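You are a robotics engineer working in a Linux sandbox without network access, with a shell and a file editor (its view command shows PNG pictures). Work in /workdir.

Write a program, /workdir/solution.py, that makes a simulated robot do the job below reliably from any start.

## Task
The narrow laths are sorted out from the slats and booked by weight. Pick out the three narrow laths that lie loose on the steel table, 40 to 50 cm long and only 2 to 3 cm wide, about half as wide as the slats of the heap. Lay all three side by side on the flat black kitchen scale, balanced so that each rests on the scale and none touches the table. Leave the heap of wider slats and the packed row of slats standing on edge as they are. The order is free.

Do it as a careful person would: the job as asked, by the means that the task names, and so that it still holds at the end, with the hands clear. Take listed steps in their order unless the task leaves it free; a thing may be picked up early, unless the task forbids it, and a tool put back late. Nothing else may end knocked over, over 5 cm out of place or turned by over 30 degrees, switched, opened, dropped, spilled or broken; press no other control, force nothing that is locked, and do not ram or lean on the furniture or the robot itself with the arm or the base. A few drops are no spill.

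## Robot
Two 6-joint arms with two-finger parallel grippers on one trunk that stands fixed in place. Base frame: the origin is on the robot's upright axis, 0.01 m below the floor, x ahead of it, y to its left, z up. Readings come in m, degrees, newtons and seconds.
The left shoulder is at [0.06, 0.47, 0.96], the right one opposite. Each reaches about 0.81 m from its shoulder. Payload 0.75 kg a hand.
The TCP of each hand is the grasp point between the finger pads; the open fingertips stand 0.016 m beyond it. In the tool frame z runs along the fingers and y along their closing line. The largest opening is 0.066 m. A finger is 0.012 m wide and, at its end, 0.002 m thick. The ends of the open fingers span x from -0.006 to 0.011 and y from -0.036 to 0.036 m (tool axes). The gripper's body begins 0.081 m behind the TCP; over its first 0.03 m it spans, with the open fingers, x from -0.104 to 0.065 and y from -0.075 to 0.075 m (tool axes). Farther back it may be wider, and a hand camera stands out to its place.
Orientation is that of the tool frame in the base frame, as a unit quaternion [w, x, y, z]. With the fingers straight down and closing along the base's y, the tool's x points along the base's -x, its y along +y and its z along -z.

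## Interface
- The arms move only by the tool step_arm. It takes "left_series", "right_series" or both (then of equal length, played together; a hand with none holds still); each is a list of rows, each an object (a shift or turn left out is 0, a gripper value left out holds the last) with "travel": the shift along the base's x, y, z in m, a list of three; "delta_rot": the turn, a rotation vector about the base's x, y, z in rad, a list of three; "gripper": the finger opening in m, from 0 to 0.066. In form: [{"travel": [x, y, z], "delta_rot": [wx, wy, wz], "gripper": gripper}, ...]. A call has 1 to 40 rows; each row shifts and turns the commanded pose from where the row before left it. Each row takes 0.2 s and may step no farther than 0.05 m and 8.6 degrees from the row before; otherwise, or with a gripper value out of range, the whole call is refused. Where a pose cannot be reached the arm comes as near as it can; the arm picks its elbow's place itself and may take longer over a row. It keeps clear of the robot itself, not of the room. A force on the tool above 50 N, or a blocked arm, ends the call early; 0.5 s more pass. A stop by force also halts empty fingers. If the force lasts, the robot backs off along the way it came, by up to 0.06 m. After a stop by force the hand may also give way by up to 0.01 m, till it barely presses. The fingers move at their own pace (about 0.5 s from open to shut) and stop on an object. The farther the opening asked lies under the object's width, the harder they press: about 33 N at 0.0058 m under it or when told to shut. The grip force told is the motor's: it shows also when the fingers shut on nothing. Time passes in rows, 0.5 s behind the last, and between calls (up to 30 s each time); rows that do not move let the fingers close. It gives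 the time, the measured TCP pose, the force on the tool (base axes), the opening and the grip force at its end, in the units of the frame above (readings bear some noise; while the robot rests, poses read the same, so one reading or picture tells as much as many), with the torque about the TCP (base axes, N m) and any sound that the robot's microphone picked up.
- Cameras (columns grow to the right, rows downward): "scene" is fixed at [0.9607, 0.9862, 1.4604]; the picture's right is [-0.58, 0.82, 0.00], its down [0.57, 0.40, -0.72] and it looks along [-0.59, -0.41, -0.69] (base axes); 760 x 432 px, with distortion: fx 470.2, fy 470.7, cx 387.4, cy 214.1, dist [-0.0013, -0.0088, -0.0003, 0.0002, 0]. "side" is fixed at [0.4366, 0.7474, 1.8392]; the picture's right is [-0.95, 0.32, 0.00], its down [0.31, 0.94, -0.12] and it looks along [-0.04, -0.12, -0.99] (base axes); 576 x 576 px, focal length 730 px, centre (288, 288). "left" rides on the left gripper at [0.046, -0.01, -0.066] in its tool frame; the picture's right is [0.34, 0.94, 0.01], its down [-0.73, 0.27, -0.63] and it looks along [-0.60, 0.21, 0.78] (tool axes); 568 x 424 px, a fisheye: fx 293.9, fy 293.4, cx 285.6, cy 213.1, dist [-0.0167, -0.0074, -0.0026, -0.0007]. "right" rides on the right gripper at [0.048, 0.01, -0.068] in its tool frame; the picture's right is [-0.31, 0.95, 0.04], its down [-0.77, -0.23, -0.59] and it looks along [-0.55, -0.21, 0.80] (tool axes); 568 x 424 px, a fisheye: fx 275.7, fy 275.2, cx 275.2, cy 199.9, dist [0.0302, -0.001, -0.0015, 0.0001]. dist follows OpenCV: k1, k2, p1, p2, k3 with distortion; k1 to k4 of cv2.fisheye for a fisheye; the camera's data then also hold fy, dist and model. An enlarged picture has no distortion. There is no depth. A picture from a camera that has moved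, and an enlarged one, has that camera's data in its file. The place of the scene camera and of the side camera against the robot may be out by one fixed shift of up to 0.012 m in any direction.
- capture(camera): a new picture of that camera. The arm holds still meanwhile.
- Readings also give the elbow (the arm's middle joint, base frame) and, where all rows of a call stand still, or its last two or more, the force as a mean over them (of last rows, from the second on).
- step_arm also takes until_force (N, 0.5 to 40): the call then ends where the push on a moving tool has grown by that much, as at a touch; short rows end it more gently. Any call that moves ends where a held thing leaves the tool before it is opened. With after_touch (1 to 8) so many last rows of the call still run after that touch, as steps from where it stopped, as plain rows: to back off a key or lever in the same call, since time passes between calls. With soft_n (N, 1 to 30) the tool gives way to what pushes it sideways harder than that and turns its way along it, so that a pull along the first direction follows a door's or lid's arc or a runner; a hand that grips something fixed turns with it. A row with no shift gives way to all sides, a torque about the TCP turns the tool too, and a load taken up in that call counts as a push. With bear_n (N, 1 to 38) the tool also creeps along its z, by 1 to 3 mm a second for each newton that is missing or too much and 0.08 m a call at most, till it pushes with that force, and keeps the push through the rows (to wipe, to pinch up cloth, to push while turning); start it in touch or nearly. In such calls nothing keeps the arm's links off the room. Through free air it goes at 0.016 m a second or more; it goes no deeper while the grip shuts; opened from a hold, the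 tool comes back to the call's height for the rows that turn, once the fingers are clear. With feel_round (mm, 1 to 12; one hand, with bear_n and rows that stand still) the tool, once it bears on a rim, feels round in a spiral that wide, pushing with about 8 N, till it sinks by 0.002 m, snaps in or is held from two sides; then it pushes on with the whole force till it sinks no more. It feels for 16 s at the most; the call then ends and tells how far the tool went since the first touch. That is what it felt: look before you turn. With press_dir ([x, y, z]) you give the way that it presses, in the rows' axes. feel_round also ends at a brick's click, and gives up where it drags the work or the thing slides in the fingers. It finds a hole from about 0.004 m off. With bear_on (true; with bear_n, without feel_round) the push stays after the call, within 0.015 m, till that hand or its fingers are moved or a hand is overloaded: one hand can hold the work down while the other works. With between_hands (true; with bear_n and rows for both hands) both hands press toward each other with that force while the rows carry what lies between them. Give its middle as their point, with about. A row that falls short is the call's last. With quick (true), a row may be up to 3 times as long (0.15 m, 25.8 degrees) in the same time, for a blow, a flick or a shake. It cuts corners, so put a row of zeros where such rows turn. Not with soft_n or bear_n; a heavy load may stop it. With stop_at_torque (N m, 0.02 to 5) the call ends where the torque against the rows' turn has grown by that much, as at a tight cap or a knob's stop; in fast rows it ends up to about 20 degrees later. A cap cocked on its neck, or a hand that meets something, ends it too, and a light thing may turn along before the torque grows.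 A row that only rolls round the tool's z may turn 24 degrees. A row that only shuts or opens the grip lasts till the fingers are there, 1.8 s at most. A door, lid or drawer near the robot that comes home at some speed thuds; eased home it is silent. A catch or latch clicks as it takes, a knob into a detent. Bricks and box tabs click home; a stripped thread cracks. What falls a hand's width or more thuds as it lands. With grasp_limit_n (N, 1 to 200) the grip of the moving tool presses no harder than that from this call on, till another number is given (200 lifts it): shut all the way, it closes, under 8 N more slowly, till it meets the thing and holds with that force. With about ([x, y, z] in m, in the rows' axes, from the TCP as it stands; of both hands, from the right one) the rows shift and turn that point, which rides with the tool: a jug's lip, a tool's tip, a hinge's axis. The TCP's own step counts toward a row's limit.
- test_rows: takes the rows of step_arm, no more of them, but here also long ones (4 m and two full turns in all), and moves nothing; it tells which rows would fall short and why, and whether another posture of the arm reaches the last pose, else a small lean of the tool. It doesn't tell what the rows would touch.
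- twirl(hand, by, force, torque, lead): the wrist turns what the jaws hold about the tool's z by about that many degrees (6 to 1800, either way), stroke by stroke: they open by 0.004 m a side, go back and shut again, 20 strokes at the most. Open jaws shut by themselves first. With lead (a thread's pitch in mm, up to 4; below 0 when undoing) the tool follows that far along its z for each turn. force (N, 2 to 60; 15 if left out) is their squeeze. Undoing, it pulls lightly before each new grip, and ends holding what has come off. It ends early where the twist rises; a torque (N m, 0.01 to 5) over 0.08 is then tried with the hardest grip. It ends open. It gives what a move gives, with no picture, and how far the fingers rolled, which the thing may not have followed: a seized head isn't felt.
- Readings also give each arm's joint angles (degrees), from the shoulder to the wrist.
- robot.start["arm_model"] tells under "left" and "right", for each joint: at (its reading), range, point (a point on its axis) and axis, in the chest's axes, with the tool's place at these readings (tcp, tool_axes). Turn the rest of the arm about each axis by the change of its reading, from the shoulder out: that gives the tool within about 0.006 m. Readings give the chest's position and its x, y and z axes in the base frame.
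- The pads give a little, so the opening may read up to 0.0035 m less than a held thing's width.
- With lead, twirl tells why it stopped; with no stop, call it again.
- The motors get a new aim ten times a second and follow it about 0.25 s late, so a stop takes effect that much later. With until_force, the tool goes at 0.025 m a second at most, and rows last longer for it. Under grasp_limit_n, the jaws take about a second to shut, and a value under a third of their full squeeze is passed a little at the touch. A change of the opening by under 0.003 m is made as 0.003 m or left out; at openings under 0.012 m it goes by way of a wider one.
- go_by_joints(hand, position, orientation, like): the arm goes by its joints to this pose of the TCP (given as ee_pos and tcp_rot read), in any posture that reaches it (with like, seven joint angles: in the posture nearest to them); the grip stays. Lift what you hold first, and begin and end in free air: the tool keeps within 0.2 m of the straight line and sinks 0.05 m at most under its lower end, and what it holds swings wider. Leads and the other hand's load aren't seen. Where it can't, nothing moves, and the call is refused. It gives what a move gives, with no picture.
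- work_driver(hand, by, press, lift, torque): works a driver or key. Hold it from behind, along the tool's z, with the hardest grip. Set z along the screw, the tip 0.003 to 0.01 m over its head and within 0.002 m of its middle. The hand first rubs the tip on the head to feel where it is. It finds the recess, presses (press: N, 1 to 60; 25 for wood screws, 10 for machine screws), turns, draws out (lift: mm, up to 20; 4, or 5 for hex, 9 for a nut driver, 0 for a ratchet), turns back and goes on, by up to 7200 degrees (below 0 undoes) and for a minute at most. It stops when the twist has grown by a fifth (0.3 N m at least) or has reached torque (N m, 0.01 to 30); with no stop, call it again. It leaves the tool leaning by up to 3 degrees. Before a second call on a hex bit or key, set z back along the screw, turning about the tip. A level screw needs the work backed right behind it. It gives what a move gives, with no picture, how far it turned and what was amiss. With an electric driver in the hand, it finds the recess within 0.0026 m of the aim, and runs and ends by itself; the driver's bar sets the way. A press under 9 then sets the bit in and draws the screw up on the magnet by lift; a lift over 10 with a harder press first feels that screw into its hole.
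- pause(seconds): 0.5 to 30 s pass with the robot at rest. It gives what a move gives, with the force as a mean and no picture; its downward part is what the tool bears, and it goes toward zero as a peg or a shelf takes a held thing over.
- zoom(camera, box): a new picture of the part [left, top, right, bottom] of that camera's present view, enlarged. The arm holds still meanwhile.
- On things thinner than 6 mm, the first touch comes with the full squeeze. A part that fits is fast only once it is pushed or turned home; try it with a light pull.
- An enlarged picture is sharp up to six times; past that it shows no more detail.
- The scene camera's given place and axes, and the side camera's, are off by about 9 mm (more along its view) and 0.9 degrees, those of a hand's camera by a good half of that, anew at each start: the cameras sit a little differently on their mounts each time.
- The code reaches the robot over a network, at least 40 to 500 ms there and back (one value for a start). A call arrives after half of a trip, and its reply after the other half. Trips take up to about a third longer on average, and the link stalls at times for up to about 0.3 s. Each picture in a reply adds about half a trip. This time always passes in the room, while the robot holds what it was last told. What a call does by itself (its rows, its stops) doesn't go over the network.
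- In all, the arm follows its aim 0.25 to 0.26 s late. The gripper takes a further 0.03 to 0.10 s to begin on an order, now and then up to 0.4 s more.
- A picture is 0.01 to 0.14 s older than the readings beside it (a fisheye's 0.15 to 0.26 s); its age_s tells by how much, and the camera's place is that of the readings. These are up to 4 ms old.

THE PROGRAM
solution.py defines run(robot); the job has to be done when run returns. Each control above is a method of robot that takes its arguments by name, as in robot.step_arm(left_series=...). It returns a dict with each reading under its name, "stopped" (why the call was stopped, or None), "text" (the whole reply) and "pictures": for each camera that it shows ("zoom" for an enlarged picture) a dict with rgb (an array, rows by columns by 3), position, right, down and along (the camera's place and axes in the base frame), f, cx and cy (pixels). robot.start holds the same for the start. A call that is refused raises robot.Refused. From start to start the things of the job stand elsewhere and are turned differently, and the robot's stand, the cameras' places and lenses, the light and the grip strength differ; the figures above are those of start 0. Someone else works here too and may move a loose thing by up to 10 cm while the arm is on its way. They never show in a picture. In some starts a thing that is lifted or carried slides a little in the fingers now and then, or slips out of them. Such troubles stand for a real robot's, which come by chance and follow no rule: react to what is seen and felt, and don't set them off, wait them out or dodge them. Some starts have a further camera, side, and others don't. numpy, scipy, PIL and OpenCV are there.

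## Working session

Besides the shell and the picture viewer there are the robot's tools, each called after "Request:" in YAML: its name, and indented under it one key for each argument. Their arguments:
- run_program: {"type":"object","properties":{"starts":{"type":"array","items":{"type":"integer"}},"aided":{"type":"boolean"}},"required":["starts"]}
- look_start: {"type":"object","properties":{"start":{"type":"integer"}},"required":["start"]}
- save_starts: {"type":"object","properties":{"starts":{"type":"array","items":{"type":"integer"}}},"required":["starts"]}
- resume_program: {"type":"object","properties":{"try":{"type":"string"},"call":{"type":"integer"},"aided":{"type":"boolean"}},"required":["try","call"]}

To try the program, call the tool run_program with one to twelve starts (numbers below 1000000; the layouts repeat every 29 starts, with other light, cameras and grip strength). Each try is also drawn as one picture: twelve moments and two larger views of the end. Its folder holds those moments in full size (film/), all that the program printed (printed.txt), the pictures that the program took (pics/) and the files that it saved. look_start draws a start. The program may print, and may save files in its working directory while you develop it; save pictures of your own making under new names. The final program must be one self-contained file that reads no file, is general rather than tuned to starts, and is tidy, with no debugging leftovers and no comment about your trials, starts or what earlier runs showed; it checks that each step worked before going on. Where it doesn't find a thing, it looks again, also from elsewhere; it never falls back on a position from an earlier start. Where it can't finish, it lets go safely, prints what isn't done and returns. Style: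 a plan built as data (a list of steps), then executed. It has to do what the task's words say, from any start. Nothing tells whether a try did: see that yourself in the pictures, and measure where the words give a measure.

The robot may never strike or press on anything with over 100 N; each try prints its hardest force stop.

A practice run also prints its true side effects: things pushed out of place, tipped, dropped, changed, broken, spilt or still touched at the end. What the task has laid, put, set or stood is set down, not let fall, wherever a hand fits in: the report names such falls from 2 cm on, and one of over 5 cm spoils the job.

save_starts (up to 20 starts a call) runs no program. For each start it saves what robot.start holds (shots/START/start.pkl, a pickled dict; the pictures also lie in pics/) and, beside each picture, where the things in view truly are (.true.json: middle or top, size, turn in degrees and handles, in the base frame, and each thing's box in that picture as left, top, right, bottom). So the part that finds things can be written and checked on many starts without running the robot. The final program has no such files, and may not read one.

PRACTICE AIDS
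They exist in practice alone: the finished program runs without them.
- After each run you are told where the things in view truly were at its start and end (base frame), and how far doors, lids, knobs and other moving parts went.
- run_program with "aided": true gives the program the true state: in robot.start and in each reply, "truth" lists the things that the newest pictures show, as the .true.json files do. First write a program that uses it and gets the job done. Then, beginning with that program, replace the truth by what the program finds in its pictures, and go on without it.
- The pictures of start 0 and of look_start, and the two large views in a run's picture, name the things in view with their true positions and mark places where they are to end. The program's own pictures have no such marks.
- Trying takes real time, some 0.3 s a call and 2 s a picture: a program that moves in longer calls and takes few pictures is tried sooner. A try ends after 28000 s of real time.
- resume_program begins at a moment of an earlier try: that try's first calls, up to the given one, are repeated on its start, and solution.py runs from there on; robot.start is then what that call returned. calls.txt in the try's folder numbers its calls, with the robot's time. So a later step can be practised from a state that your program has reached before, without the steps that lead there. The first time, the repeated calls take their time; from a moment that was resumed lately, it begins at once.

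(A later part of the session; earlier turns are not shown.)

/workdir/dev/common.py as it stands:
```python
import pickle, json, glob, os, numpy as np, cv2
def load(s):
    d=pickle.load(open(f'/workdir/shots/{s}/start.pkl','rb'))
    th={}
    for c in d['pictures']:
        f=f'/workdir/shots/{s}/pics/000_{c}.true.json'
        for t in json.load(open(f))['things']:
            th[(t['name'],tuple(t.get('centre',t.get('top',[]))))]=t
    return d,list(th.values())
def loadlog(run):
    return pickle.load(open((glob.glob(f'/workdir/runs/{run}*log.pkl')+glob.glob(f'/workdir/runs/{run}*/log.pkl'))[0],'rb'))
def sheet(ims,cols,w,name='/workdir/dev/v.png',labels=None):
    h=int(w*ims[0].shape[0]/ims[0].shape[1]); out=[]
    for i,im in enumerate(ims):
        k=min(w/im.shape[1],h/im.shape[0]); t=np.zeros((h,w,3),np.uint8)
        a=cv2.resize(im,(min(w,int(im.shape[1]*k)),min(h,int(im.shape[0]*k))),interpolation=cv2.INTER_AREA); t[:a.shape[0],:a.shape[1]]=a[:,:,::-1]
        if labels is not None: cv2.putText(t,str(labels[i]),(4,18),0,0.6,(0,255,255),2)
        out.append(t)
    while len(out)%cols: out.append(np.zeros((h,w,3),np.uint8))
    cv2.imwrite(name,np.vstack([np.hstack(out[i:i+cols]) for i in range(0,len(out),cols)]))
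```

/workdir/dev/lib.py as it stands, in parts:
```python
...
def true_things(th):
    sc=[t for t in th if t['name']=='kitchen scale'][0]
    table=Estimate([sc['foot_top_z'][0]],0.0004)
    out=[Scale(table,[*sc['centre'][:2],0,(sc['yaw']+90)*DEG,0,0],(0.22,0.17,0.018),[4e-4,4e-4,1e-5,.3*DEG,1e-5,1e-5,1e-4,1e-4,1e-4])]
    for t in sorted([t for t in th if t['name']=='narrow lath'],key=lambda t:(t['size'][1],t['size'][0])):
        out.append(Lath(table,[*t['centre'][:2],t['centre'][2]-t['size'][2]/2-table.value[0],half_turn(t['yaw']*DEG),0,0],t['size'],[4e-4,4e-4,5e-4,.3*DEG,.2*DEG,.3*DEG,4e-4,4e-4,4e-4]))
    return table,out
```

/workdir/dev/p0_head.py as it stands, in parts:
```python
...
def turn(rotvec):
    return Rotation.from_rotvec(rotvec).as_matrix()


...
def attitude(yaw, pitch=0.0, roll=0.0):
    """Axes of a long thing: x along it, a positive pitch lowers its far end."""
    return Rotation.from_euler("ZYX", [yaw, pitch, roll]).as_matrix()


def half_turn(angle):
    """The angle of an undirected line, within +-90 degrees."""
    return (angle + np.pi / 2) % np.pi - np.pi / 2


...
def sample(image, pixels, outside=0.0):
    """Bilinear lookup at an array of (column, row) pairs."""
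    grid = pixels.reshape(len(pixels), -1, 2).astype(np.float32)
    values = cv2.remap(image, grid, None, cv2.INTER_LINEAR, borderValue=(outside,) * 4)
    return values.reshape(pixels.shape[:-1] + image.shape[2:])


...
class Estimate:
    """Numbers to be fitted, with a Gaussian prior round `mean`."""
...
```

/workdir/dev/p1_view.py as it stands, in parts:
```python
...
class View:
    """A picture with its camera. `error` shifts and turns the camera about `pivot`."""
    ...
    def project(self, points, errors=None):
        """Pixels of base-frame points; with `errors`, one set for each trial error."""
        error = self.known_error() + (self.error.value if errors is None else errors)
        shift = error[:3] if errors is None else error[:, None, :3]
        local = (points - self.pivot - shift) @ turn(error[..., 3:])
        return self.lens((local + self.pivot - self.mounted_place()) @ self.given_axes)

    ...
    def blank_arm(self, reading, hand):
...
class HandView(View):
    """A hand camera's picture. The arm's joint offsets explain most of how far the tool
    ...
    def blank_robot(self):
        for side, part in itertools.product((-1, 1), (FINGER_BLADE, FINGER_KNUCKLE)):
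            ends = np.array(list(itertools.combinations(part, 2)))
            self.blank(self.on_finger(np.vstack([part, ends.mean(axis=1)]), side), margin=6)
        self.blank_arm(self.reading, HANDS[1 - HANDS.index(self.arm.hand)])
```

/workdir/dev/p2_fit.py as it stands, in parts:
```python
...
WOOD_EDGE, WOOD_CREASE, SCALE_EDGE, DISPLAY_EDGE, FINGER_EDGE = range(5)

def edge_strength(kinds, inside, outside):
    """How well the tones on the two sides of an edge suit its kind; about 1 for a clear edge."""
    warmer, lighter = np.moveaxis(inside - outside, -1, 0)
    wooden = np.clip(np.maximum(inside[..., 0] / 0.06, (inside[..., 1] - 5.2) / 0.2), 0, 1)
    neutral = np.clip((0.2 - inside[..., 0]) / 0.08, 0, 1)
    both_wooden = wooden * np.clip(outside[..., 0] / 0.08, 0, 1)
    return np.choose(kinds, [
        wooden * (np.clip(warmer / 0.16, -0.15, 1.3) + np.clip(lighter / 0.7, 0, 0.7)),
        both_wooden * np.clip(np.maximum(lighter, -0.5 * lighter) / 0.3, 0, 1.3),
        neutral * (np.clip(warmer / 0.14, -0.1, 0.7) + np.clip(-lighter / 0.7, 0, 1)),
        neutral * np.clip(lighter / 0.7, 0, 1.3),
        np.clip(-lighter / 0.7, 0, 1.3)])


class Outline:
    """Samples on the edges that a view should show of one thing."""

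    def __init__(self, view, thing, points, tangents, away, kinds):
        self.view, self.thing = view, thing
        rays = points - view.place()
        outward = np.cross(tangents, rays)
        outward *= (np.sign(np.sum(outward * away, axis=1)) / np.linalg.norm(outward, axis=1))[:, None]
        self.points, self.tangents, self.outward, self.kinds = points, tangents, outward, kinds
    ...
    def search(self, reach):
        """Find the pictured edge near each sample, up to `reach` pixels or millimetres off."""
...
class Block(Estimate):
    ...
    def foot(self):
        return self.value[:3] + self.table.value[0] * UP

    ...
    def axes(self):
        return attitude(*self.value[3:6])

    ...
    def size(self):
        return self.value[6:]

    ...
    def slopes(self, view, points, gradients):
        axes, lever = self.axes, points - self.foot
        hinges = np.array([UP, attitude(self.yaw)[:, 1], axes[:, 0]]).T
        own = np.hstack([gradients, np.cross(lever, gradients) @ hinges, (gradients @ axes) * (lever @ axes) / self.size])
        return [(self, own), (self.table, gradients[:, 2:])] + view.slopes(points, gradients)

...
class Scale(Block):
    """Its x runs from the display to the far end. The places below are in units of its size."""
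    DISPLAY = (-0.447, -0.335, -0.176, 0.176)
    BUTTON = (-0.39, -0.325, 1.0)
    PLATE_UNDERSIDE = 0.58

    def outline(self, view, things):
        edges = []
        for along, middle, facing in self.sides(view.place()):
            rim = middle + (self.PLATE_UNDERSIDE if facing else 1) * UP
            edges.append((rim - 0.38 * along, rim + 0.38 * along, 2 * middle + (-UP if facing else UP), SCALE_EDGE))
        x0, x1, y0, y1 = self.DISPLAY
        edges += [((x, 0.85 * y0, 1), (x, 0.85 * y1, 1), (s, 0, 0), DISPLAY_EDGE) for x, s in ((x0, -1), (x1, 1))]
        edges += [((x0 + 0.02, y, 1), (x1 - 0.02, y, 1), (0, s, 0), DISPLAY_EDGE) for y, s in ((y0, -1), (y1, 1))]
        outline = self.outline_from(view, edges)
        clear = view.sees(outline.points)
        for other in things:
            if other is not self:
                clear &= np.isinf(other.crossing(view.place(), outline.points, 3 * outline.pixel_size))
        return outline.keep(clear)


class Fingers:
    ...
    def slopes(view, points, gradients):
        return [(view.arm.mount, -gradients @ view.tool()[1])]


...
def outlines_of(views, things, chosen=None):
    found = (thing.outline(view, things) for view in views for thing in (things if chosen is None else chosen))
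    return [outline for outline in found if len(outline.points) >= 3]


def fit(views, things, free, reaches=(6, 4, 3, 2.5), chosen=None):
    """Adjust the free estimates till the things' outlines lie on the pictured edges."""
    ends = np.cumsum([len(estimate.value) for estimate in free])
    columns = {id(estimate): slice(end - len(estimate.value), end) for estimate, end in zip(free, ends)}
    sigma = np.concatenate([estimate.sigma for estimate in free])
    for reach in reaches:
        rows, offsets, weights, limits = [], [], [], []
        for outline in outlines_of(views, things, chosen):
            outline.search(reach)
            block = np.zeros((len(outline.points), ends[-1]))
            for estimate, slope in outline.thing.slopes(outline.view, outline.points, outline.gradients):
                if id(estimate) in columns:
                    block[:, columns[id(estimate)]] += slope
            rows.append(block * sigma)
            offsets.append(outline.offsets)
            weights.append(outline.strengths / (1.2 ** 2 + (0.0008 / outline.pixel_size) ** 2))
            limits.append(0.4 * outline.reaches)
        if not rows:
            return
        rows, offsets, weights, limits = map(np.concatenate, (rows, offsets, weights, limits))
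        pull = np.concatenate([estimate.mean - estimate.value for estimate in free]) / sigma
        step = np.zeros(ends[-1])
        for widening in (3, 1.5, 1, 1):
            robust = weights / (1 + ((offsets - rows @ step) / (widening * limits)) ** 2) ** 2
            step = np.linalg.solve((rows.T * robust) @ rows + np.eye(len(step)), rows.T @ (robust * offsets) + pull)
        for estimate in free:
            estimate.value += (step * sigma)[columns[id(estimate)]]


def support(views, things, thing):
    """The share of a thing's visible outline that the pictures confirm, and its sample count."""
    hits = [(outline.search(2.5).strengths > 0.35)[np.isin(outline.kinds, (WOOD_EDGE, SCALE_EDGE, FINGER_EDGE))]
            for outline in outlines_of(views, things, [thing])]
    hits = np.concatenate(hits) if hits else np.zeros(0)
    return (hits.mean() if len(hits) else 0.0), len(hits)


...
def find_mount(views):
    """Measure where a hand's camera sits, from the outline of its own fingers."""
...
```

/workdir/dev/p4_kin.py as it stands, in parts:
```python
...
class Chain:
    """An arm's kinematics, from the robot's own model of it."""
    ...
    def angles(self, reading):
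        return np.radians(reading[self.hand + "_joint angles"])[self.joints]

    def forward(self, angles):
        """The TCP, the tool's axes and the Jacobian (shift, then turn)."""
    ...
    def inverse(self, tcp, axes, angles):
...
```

View /workdir/dev/v.png

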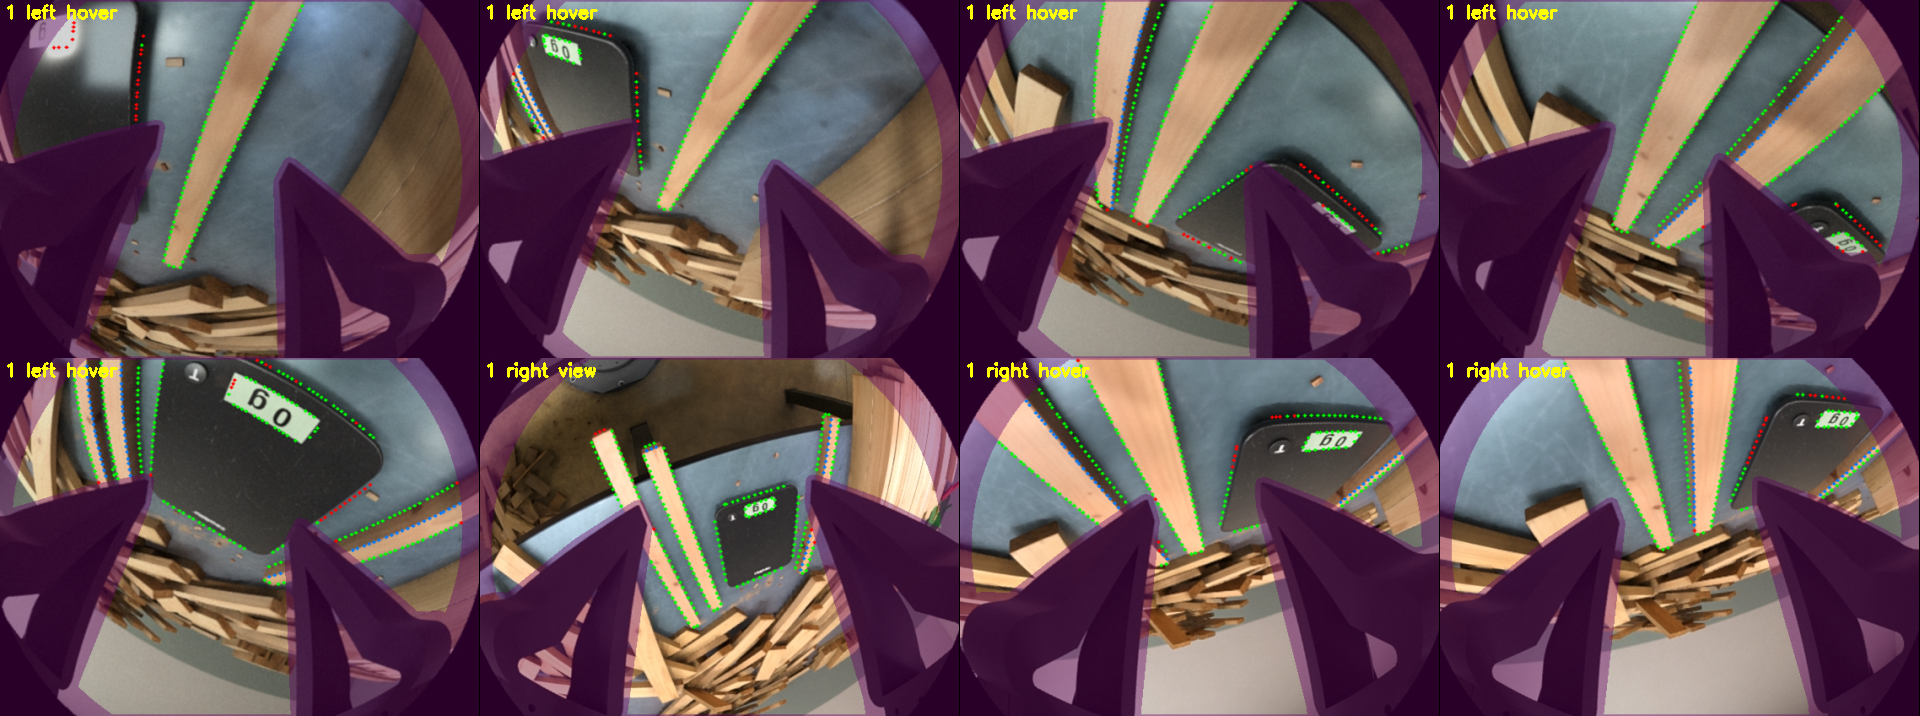

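```bash
cd /workdir/dev; cat > t9.py <<'E'
from lib import *
def tool_R(yaw,pitch,roll): return Rotation.from_euler('ZXY',[yaw,roll,-pitch]).as_matrix()@FINGERS_DOWN
for s in range(29):
    d,th=load(s); table,(sc,*L)=true_things(th); out=[]
    for l,ac in zip(L,(0.067,0.026,-0.018)):
        best=[]
        for h,sg in (('left',1),('right',-1)):
            b=None
            for dd in np.arange(0,0.19,0.01):
              if dd>l.size[0]/2-0.03: break
              for pitch in (0,10,20,25,30,35):
                for roll in (0,5,10):
                    r=0
                    for c,yaw in ((l.foot,l.yaw),(sc.foot+sc.axes@[-0.03,ac,0.018],sc.yaw)):
                        R=tool_R(yaw,pitch*DEG,-sg*roll*DEG); p=c-dd*attitude(yaw)[:,0]+0.05*UP
                        r=max(r,np.linalg.norm(p-0.2*R[:,2]-SHOULDER[h]))
                    cost=(dd/0.06)**2+(pitch/25)**2+(roll/6)**2+1000*max(0,r-0.57)
                    if b is None or cost<b[0]: b=(cost,h[0],round(dd,2),pitch,roll,round(r,3))
            best.append(b)
        best.sort(); out.append('%s d%.2f p%2d r%2d %.3f (%4.1f/%5.1f)'%(*best[0][1:],best[0][0],best[1][0]))
    print('%2d'%s,sc.foot[:2].round(2),'%3d'%round(sc.yaw/DEG),' | '.join(out))
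E
python t9.py
```

```text
 0 [0.44 0.72]  49 l d0.00 p 0 r 0 0.429 ( 0.0/497.9) | l d0.00 p 0 r 0 0.496 ( 0.0/416.3) | l d0.00 p 0 r 0 0.515 ( 0.0/387.0)
 1 [0.58 0.14]  -4 l d0.00 p 0 r 0 0.568 ( 0.0/255.6) | l d0.06 p25 r 0 0.569 ( 2.0/111.7) | l d0.10 p35 r 5 0.567 ( 5.4/ 67.7)
 2 [0.59 0.11]   3 l d0.02 p 0 r 0 0.570 ( 0.1/210.4) | l d0.07 p35 r 0 0.568 ( 3.3/ 46.8) | l d0.13 p35 r 5 0.569 ( 7.3/ 11.8)
 3 [0.53 0.32]   4 l d0.00 p 0 r 0 0.462 ( 0.0/434.3) | l d0.00 p 0 r 0 0.531 ( 0.0/226.5) | l d0.00 p 0 r 0 0.553 ( 0.0/182.5)
 4 [0.58 0.35]   8 l d0.00 p 0 r 0 0.491 ( 0.0/353.0) | l d0.00 p 0 r 0 0.544 ( 0.0/243.8) | l d0.00 p 0 r 0 0.548 ( 0.0/200.5)
 5 [0.59 0.01]  -5 l d0.02 p20 r 0 0.567 ( 0.8/ 49.2) | r d0.12 p35 r10 0.570 ( 8.9/ 31.9) | r d0.06 p35 r 5 0.570 ( 3.7/110.1)
 6 [0.58 0.03]  -5 l d0.03 p10 r 0 0.567 ( 0.4/201.4) | l d0.13 p35 r10 0.569 ( 9.4/ 11.8) | r d0.09 p35 r 5 0.567 ( 4.9/ 48.2)
 7 [0.6  0.01] -11 l d0.03 p20 r 0 0.570 ( 0.9/207.9) | r d0.17 p35 r10 0.583 (26.0/ 32.4) | r d0.09 p30 r10 0.569 ( 6.5/ 68.5)
 8 [0.59 0.15]  -5 l d0.01 p 0 r 0 0.563 ( 0.0/181.6) | l d0.05 p30 r 0 0.569 ( 2.1/127.2) | l d0.07 p35 r 5 0.570 ( 4.2/ 83.2)
 9 [0.63 0.09]  -4 l d0.04 p10 r 0 0.568 ( 0.6/136.5) | l d0.17 p35 r10 0.579 (21.3/ 74.9) | r d0.18 p35 r10 0.588 (31.3/ 73.1)
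10 [ 0.57 -0.01]   0 l d0.03 p20 r 0 0.569 ( 0.9/ 20.3) | r d0.07 p30 r 5 0.570 ( 3.5/ 40.4) | r d0.03 p30 r 0 0.570 ( 1.7/ 70.1)
11 [0.61 0.07]  -4 l d0.04 p10 r 0 0.563 ( 0.6/146.8) | l d0.17 p35 r10 0.588 (31.2/ 57.0) | r d0.18 p35 r10 0.570 (13.7/ 63.8)
12 [ 0.57 -0.04]   1 l d0.06 p20 r 0 0.569 ( 1.6/ 12.8) | r d0.05 p30 r 0 0.567 ( 2.1/ 67.9) | r d0.03 p20 r 0 0.568 ( 0.9/129.8)
13 [0.6  0.08]   9 l d0.01 p10 r 0 0.567 ( 0.2/161.9) | l d0.13 p35 r10 0.569 ( 9.4/  9.8) | r d0.10 p35 r 5 0.570 ( 5.4/ 44.7)
14 [0.62 0.08]   0 l d0.04 p10 r 0 0.565 ( 0.6/191.0) | l d0.17 p35 r10 0.572 (15.1/ 41.1) | r d0.15 p35 r10 0.568 (11.0/ 46.1)
15 [0.61 0.09]  10 l d0.02 p10 r 0 0.569 ( 0.3/265.5) | r d0.17 p35 r10 0.565 (12.8/ 18.5) | r d0.13 p35 r 5 0.567 ( 7.3/ 38.5)
16 [0.59 0.06]  -9 l d0.03 p10 r 0 0.563 ( 0.4/104.8) | l d0.17 p35 r10 0.569 (12.8/ 64.8) | r d0.18 p35 r10 0.577 (20.9/ 53.1)
17 [0.57 0.03]  -3 l d0.03 p10 r 0 0.567 ( 0.4/132.5) | r d0.12 p35 r10 0.567 ( 8.7/ 33.5) | r d0.07 p30 r 5 0.570 ( 3.5/ 64.0)
18 [0.6 0.1]   8 l d0.00 p10 r 0 0.569 ( 0.2/ 80.4) | l d0.12 p35 r10 0.567 ( 8.7/ 15.6) | r d0.13 p35 r 5 0.571 ( 8.0/ 36.8)
19 [ 0.57 -0.49] -37 r d0.02 p20 r 0 0.568 ( 0.8/205.6) | r d0.00 p 0 r 0 0.514 ( 0.0/303.4) | r d0.00 p 0 r 0 0.488 ( 0.0/326.8)
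20 [0.61 0.08]   7 l d0.03 p10 r 0 0.566 ( 0.4/215.1) | l d0.16 p35 r10 0.568 (11.8/ 12.8) | r d0.13 p35 r 5 0.566 ( 7.3/ 55.5)
21 [0.62 0.06]  12 l d0.02 p20 r 0 0.570 ( 0.8/ 95.2) | r d0.13 p35 r 5 0.565 ( 7.3/ 14.1) | r d0.08 p35 r 5 0.570 ( 4.7/ 61.2)
22 [0.62 0.03] -10 l d0.04 p20 r 0 0.562 ( 1.1/103.2) | l d0.17 p35 r10 0.596 (38.3/ 51.3) | r d0.16 p35 r10 0.569 (11.8/ 91.6)
23 [0.6  0.15]   9 l d0.00 p 0 r 0 0.569 ( 0.0/154.0) | l d0.05 p35 r 0 0.567 ( 2.7/ 55.0) | l d0.09 p35 r 5 0.570 ( 5.2/ 13.7)
24 [0.6  0.12]  14 l d0.02 p 0 r 0 0.565 ( 0.1/111.9) | l d0.12 p35 r10 0.571 ( 9.3/ 12.8) | r d0.14 p35 r 5 0.567 ( 8.1/ 13.7)
25 [0.58 0.24] -12 l d0.00 p 0 r 0 0.538 ( 0.0/338.6) | l d0.02 p10 r 0 0.562 ( 0.3/250.9) | l d0.02 p10 r 0 0.569 ( 0.3/207.2)
26 [0.63 0.04]   9 l d0.03 p25 r 0 0.569 ( 1.2/ 57.4) | r d0.13 p35 r 5 0.567 ( 7.3/ 66.2) | r d0.08 p35 r 5 0.570 ( 4.4/111.5)
27 [0.61 0.02]   5 l d0.04 p20 r 0 0.569 ( 1.1/ 53.7) | r d0.11 p35 r 5 0.567 ( 6.0/ 44.3) | r d0.07 p35 r 0 0.569 ( 3.3/ 87.6)
28 [0.58 0.04]  -4 l d0.03 p10 r 0 0.569 ( 0.4/188.5) | r d0.16 p35 r10 0.570 (12.1/ 12.8) | r d0.09 p35 r 5 0.569 ( 4.9/ 51.6)
```

```bash
cd /workdir/dev; cat > t10.py <<'E'
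from lib import *
import matplotlib; matplotlib.use('Agg'); import matplotlib.pyplot as plt
E
python -c "import matplotlib; print(matplotlib.__version__)"; cat > t10.py <<'E'
from lib import *
DATA={}
for s in (0,1,12,19,26):
    start=loadlog(f'005_start{s}/')[0][1]; M=pickle.load(open(f'../runs/005_start{s}/moves.pkl','rb'))
    for h in HANDS:
        ch=Chain(start,h); prev=start; seq=[]
        for hh,rows,r in M:
            if hh==h:
                tr=sum(np.array(x.get('travel',[0,0,0]),float) for x in rows); rv=sum(np.array(x.get('delta_rot',[0,0,0]),float) for x in rows)
                q0=ch.angles(prev); p,R,J=ch.forward(q0)
                seq.append((q0,ch.inverse(p+tr,turn(rv)@R,ch.angles(r))-q0,ch.angles(r)-q0,rows))
            prev=r
        DATA[s,h]=(ch,seq)
if __name__=='__main__':
  for k in ((19,'right'),(1,'left')):
    print(k)
    for q0,c,a,rows in DATA[k][1][4:28]: print((c/DEG).round(1),'miss',((c-a)/DEG).round(1))
E
python t10.py
```

```text
(19, 'right')
[  5.4  39.4 -22.2 -35.7 -33.6  34.3] miss [ 0.4  1.3 -2.  -0.   1.3  0.3]
[ 0.4  3.2  0.7 -1.6 -2.6  3.3] miss [-0.   0.6 -0.2  0.2  0.4 -0.3]
[ 0.   2.9  1.8 -1.4 -3.3  2.6] miss [-0.1  0.3 -0.3  0.  -0.1 -0.1]
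[-0.4  0.  -2.5  2.2  1.9 -1.9] miss [-0.4 -0.1 -0.7  0.4  0.3 -0.6]
[-0.  -0.3 -3.8  1.8  4.2 -2.2] miss [ 0.1 -0.3 -0.2  0.2  0.   0. ]
[-0.1 -1.5 -1.2  0.4  2.5 -0.6] miss [-0.1 -1.5  0.1  0.  -0.  -0.2]
[-0.3 -0.4 -3.9  2.7  5.1 -0.4] miss [-0.1 -0.5  1.1  0.1 -0.5  0.2]
[ 0.1 -2.1  5.5 -0.  -4.  -0.5] miss [ 0.1 -0.7  0.5 -0.  -0.3 -0.1]
[-0.2  0.4  3.   0.3 -2.7  1.7] miss [-0.1  0.4 -0.6  0.3  0.5 -0.1]
[ 1.1  0.5  3.8 -3.1 -2.8  4.2] miss [ 0.5  0.6  0.  -0.6 -0.1  0.9]
[ 0.3 -0.4  2.9 -1.3 -2.8  1.6] miss [-0.3 -0.4  0.3  0.1 -0.7 -0.4]
[-40.5 -23.7  19.   27.2   5.6 -68. ] miss [ 0.2  0.4  0.7 -2.6 -1.8  0.5]
[ 0.3  2.8  3.6 -3.  -6.9  1.3] miss [ 0.3  2.1  0.2 -0.5  0.4  1. ]
[ 0.3  4.8  2.5 -0.7 -4.7  1.5] miss [ 0.3 -0.2  0.3  0.2 -0.3 -0.2]
[ 12.6 -27.2  28.1 -21.  -21.1  32.1] miss [ 0.4 -1.2  0.2 -0.8 -0.5  1.2]
[ 0.4  2.7  3.2 -7.7 -6.5  8.7] miss [-0.2  1.7 -0.1  1.1 -0.  -1.2]
[-0.2  6.4  2.1 -9.5 -5.5 10.5] miss [ 0.  -0.6 -0.2  1.   1.  -0.9]
[-20.9   2.4 -24.1  42.1  38.7 -67.4] miss [-0.2 -0.2 -0.5  0.3  0.4 -0.3]
[-0.1  2.5  2.5  0.  -5.3  0. ] miss [-0.1 -0.1  1.1  0.  -1.1  0. ]
[-0.1  3.3  3.6 -0.4 -6.9  0.7] miss [-0.1  0.4 -0.3 -0.  -0.  -0.1]
[  5.9 -32.3  26.2  -3.5 -18.2  12.1] miss [ 0.1 -1.4 -0.4  0.3  0.6 -0.4]
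[ 0.1  3.3  3.2 -2.5 -7.6  2.7] miss [-0.1  1.6 -0.1  0.1 -0.2  0.3]
[-0.2  7.7  2.8 -8.2 -9.   8.6] miss [-0.3  0.1 -0.1  0.6  0.  -0.9]
[ 14.1  40.  -77.1  13.9  62.4  -7.5] miss [ 0.5 -0.2 -0.3 -0.1 -0.1 -0. ]
(1, 'left')
[-33.   13.4   6.9 -11.5 -24.  -38.8] miss [ 0.1  0.6 -0.9 -1.7 -0.1  0.9]
[ 0.1  2.4  2.  -1.6 -4.9  1. ] miss [ 0.1 -0.2  1.   0.4  0.  -0.1]
[ 0.1  2.1  3.3  0.3 -4.6  0.1] miss [-0.   0.3 -0.2 -0.   0.2 -0.2]
[-0.1  0.3 -2.7 -0.7  3.2 -0.5] miss [-0.1 -0.1 -0.9  0.2  0.4 -0.3]
[-0.4 -0.7 -2.9  0.5  4.1 -1.6] miss [-0.  -0.7  0.2 -0.  -0.2  0.4]
[ 0.3 -1.5 -1.4 -0.1  2.6 -0.6] miss [ 0.1 -1.5  0.1 -0.1 -0.   0.2]
[ 0.4 -0.4 -3.3 -0.8  5.2 -2.7] miss [ 0.3 -0.4  0.5 -0.5 -0.4  0.1]
[ 0.6 -0.9  3.5 -0.3 -2.2  3.2] miss [-0.1 -0.2  1.1  0.1 -0.7  0.5]
[ 0.6  1.1  2.2 -0.5 -2.2  0.3] miss [-0.1  1.1 -0.4  0.1  0.4 -0.3]
[-0.2 -0.8  5.6  1.  -6.  -0.3] miss [-0.2 -0.7 -0.1  0.4 -0.  -0.4]
[ 0.4 -0.2  2.5 -0.4 -2.8  1.4] miss [ 0.2  0.1 -0.1 -0.3  0.1  0.6]
[ -2.8 -27.6  34.8  16.2 -34.7  -8. ] miss [-0.4  0.4  0.9  1.5 -0.7 -2.1]
[-0.5  4.   3.1  5.7 -6.3 -6.7] miss [-0.1  2.1 -0.3  0.9  0.  -1. ]
[-0.   6.2  1.4  8.  -5.5 -8.4] miss [ 0.1 -0.   0.  -1.8  0.1  1.8]
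[ 37.8  22.4 -51.4 -51.6  35.6  84.6] miss [ 0.2 -0.4 -0.5 -0.1 -0.3  0.4]
[ 0.3  1.7  1.8 -1.7 -4.1  2.8] miss [-0.   0.   0.7  0.2 -0.5 -0.5]
[-0.1  2.5  2.3 -1.9 -4.1  2.5] miss [-0.2  0.  -0.2  0.6  0.4 -1. ]
[  3.1   7.3 -25.1   6.2  17.1  -8.7] miss [ 0.2 -0.1 -0.7 -0.3  0.3  0.4]
[ 0.1  1.3  2.3 -1.4 -3.8  2.6] miss [-0.1 -0.1  0.8 -0.1 -0.4  0.4]
[-0.1  2.   2.9 -1.4 -4.1  2.4] miss [-0.1  0.5 -1.   0.3  0.8 -0.4]
[-20.1 -30.4  37.   11.3 -13.6 -26.1] miss [-0.1 -2.1  0.7 -0.3 -0.8 -0. ]
[-0.1  0.3  3.1 -2.  -5.6  2.1] miss [ 0.1  0.3 -0.1 -0.2  0.   0.4]
[ 0.   3.2  1.9 -2.9 -4.6  3.3] miss [ 0.   2.1 -0.5  1.   0.1 -1.1]
[  1.1 -29.    8.3   7.   20.2  -8.1] miss [-0.1 -1.7  0.1  0.3  0.4 -0.5]Traceback (most recent call last):
  File "<string>", line 1, in <module>
    import matplotlib; print(matplotlib.__version__)
    ^^^^^^^^^^^^^^^^^
ModuleNotFoundError: No module named 'matplotlib'
```

```bash
cd /workdir/dev; python - <<'E'
s=open('p2_fit.py').read()
a=s.index("def edge_strength"); b=s.index("class Outline")
s=s[:a]+'''def edge_strength(kinds, inside, outside):
    """How well the tones on the two sides of an edge suit its kind; about 1 for a clear edge."""
    warmer, lighter = inside[..., 0] - outside[..., 0], inside[..., 1] - outside[..., 1]

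    def of_kind(kind):
        if kind == FINGER_EDGE:
            return np.clip(-lighter / 0.7, 0, 1.3)
        if kind in (SCALE_EDGE, DISPLAY_EDGE):
            neutral = np.clip((0.2 - inside[..., 0]) / 0.08, 0, 1)
            if kind == DISPLAY_EDGE:
                return neutral * np.clip(lighter / 0.7, 0, 1.3)
            return neutral * (np.clip(warmer / 0.14, -0.1, 0.7) + np.clip(-lighter / 0.7, 0, 1))
        wooden = np.clip(np.maximum(inside[..., 0] / 0.06, (inside[..., 1] - 5.2) / 0.2), 0, 1)
        if kind == WOOD_EDGE:
            return wooden * (np.clip(warmer / 0.16, -0.15, 1.3) + np.clip(lighter / 0.7, 0, 0.7))
        return wooden * np.clip(outside[..., 0] / 0.08, 0, 1) * np.clip(np.maximum(lighter, -lighter / 2) / 0.3, 0, 1.3)

    return sum((kinds == kind) * of_kind(kind) for kind in np.unique(kinds))


'''+s[b:]
a=s.index("def fit("); b=s.index("def support")
s=s[:a]+'''def slices_of(estimates):
    ends = np.cumsum([len(estimate.value) for estimate in estimates])
    return {estimate: slice(end - len(estimate.value), end) for estimate, end in zip(estimates, ends)}


def fit(views, things, free, reaches=(6, 4, 3, 2.5), chosen=None, covariance=None):
    """Adjust the free estimates till the things' outlines lie on the pictured edges.
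    Gives their covariance afterwards."""
    columns = slices_of(free)
    if covariance is None:
        covariance = np.diag(np.concatenate([estimate.sigma for estimate in free]) ** 2)
    root, unit = np.linalg.cholesky(covariance), np.eye(len(covariance))
    information = unit
    for reach in reaches:
        rows, offsets, weights, limits = [], [], [], []
        for outline in outlines_of(views, things, chosen):
            outline.search(reach)
            block = np.zeros((len(outline.points), len(unit)))
            for estimate, slope in outline.thing.slopes(outline.view, outline.points, outline.gradients):
                if estimate in columns:
                    block[:, columns[estimate]] += slope
            rows.append(block @ root)
            offsets.append(outline.offsets)
            weights.append(outline.strengths / (1.2 ** 2 + (0.0008 / outline.pixel_size) ** 2))
            limits.append(0.4 * outline.reaches)
        if not rows:
            break
        rows, offsets, weights, limits = map(np.concatenate, (rows, offsets, weights, limits))
        pull = np.linalg.solve(root, np.concatenate([estimate.mean - estimate.value for estimate in free]))
        step = np.zeros(len(unit))
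        for widening in (3, 1.5, 1, 1):
            robust = weights / (1 + ((offsets - rows @ step) / (widening * limits)) ** 2) ** 2
            information = (rows.T * robust) @ rows + unit
            step = np.linalg.solve(information, rows.T @ (robust * offsets) + pull)
        for estimate in free:
            estimate.value += (root @ step)[columns[estimate]]
    return root @ np.linalg.solve(information, root.T)


'''+s[b:]
open('p2_fit.py','w').write(s)
E
cat > p3_find.py <<'E'


# ---------------------------------------------------------------- finding things

class TopView:
    """A picture spread out over a level square: rows run along the base's x, columns along its y."""

    def __init__(self, view, centre, half, cell):
        steps = np.arange(-round(half / cell), round(half / cell) + 1) * cell
        self.points = centre + np.stack(np.meshgrid(steps, steps, 0, indexing="ij"), axis=-1)[:, :, 0]
        self.pixels, self.cell = view.project(self.points), cell
        self.tones, self.usable = sample(view.tones, self.pixels), sample(view.usable, self.pixels)

    def shifted(self, image, distance, axis):
        """For each cell, the value so far ahead of it."""
        return np.roll(image, -round(distance / self.cell), axis)

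    def averaged(self, image, length, width):
        return cv2.blur(image, (round(width / self.cell) | 1, round(length / self.cell) | 1), borderType=cv2.BORDER_CONSTANT)

    def peaks(self, image, rate, yaw_step, extent, count):
        """The places and yaws that rate best; `rate` looks for things lying along the rows' direction."""
        size, yaws, ratings = image.shape[:2], np.arange(-90, 90, yaw_step), []
        for yaw in yaws:
            matrix = cv2.getRotationMatrix2D((size[0] // 2,) * 2, -float(yaw), 1)
            rating = rate(cv2.warpAffine(image, matrix, size)).astype(np.float32)
            ratings.append(cv2.warpAffine(rating, matrix, size, flags=cv2.WARP_INVERSE_MAP | cv2.INTER_LINEAR))
        yaws, ratings = yaws[np.argmax(ratings, axis=0)] * DEG, np.max(ratings, axis=0)
        for _ in range(count):
            cell = np.unravel_index(np.argmax(ratings), size)
            yield ratings[cell], self.points[cell], yaws[cell]
            local = (self.points - self.points[cell]) @ attitude(yaws[cell])
            ratings[np.all(np.abs(local[..., :2]) < extent, axis=2)] = -1


def find_scale(view, table, near, half, size=SCALE_SIZE):
    """The best guess at the scale in one view, with its merit: a colourless slab on bluish steel."""
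    top = TopView(view, np.array([*near[:2], table.value[0] + size[2]]), half, 0.006)

    def rate(image):
        tones, usable, sides = image[..., :2], image[..., 2], []
        for axis, sign in itertools.product((0, 1), (-1, 1)):
            inside, outside = (top.shifted(image, sign * step, axis) for step in (-0.012, 0.018))
            seen = inside[..., 2] * outside[..., 2]
            edge = seen * np.minimum(edge_strength(SCALE_EDGE, inside, outside), 1) * np.clip(0.6 - outside[..., 0] / 0.1, 0.3, 1)
            edge = top.averaged(edge + 0.15 * (1 - seen), *np.roll([0, 0.8 * size[1 - axis]], axis))
            sides.append(top.shifted(edge, sign * size[axis] / 2, axis))
        coloured = usable * np.clip((np.abs(tones[..., 0]) - 0.05) / 0.08, 0, 1) + 0.5 * (1 - usable)
        return np.mean(sides, axis=0) - 0.5 * top.averaged(coloured, 0.8 * size[0], 0.8 * size[1])

    (merit, point, yaw), = top.peaks(np.dstack([top.tones, top.usable]), rate, 6, 0.1, 1)
    return merit, Scale(table, [*point[:2], 0, yaw, 0, 0], size, Scale.FIRST_SIGHT)
E
python - <<'E'
s=open('p2_fit.py').read()
s=s.replace("    PLATE_UNDERSIDE = 0.58\n","    PLATE_UNDERSIDE = 0.58\n    FIRST_SIGHT = (0.03, 0.03, 1e-5, 5 * DEG, 1e-5, 1e-5, 0.004, 0.003, 0.0006)\n")
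open('p2_fit.py','w').write(s)
E
cat > t11.py <<'E'
from lib import *
for s in range(40):
    d,th=load(s); _,(sc,*L)=true_things(th); out=[]
    for cam in ('scene','side'):
        t=time.time(); v=View(d['pictures'][cam],Estimate(np.zeros(6),1))
        for h in HANDS: v.blank_arm(d,h)
        m,g=find_scale(v,Estimate([0.78],0.01),(0.55,0),0.95)
        e=np.linalg.norm(g.foot[:2]-sc.foot[:2])
        out.append('%s %.2f err %3d %3d %s'%(cam,m,e*1000,half_turn(g.yaw-sc.yaw)/DEG,'BAD' if e>0.06 else '   '))
    print(s,*out,end=' | ' if s%2==0 else '\n')
print(time.time()-t)
for s in (0,1,12,19,26):
    L=loadlog(f'005_start{s}/'); start=L[0][1]; table,(sc,*_)=true_things(L[0][3])
    for tag,r,p,_ in L:
        if tag=='view':
            h=list(p)[0]; v=HandView(p[h],r,Chain(start,h)); find_mount([v]); v.blank_robot()
            m,g=find_scale(v,Estimate([0.78],0.01),(0.55,0),0.95); print(s,h,round(m,2),(g.foot-sc.foot).round(3),round(half_turn(g.yaw-sc.yaw)/DEG))
E
python t11.py
```

```text
0 scene 0.85 err  18   0     side 0.99 err   9   0     | 1 scene 0.89 err  17  -2     side 0.80 err  29   4    
2 scene 0.86 err  15  -3     side 0.56 err  17  -3     | 3 scene 0.94 err  12  -4     side 0.96 err   4   2    
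4 scene 0.68 err  30  -2     side 0.97 err   5  -7     | 5 scene 0.90 err  31   4     side 0.97 err  13  -1    
6 scene 0.95 err  16  -1     side 0.92 err  10   4     | 7 scene 0.85 err  24  -1     side 0.98 err  11  -1    
8 scene 0.90 err  12   4     side 0.63 err  20   4     | 9 scene 0.52 err   9   4     side 0.98 err   8   4    
10 scene 0.91 err  15   0     side 0.98 err   9   0     | 11 scene 0.96 err  21  -2     side 0.91 err  21  -2    
12 scene 0.90 err   7  -1     side 0.94 err  12  -1     | 13 scene 0.82 err   7  -3     side 0.97 err   8  -3    
14 scene 0.95 err  13   0     side 0.97 err   3   0     | 15 scene 0.84 err  27   2     side 0.92 err   8  -4    
16 scene 0.86 err   8  -3     side 0.98 err   9   3     | 17 scene 0.96 err  27   3     side 0.99 err  16   3    
18 scene 0.97 err  34   4     side 0.88 err   7  -2     | 19 scene 0.67 err  22   1     side 0.80 err  13   1    
20 scene 0.75 err  14  -1     side 0.94 err  21  -1     | 21 scene 0.89 err  18   0     side 0.97 err  18   5    
22 scene 0.95 err  11   4     side 0.98 err  11   4     | 23 scene 0.93 err  29   3     side 0.89 err   8  -3    
24 scene 0.79 err  17   4     side 0.99 err  19  -2     | 25 scene 0.92 err  15   0     side 0.67 err  23   5    
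26 scene 0.98 err  35  -3     side 0.99 err  11  -3     | 27 scene 0.97 err  19  -4     side 1.00 err  14   1    
28 scene 0.98 err  26  -2     side 0.98 err  30  -2     | 29 scene 0.90 err  15   0     side 0.75 err  20   0    
30 scene 0.57 err  36   4     side 0.93 err   4   4     | 31 scene 0.97 err  10  -3     side 0.84 err   5  -3    
32 scene 0.93 err  25  -4     side 0.98 err  15   2     | 33 scene 0.78 err  24  -7     side 0.82 err  18  -2    
34 scene 0.75 err   7  -1     side 0.63 err   8   4     | 35 scene 0.87 err  10   4     side 0.92 err  18   4    
36 scene 0.66 err  35   4     side 0.86 err  17  -1     | 37 scene 0.94 err  11   4     side 0.88 err   8   4    
38 scene 0.97 err  28   4     side 0.93 err  14  -2     | 39 scene 0.85 err  23   0     side 1.00 err  10   0    
0.15118026733398438
0 left 0.81 [-0.003  0.008 -0.009] -1
0 left 0.78 [ 0.003  0.014 -0.009] -1
1 left 0.93 [0.007 0.018 0.008] -2
1 left 0.77 [0.019 0.006 0.008] 4
1 right 0.78 [-0.059  0.     0.008] 4
12 left 0.93 [-0.02   0.006  0.001] -1
12 right 0.94 [-0.008 -0.     0.001] -1
12 right 0.78 [-0.008 -0.012  0.001] -7
19 right 0.64 [-0.047  0.012 -0.009] -11
19 right 0.87 [-0.029 -0.006 -0.009] -11
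26 left 0.91 [ 0.019  0.011 -0.003] -3
26 right 0.98 [-0.023 -0.007 -0.003] 3
```

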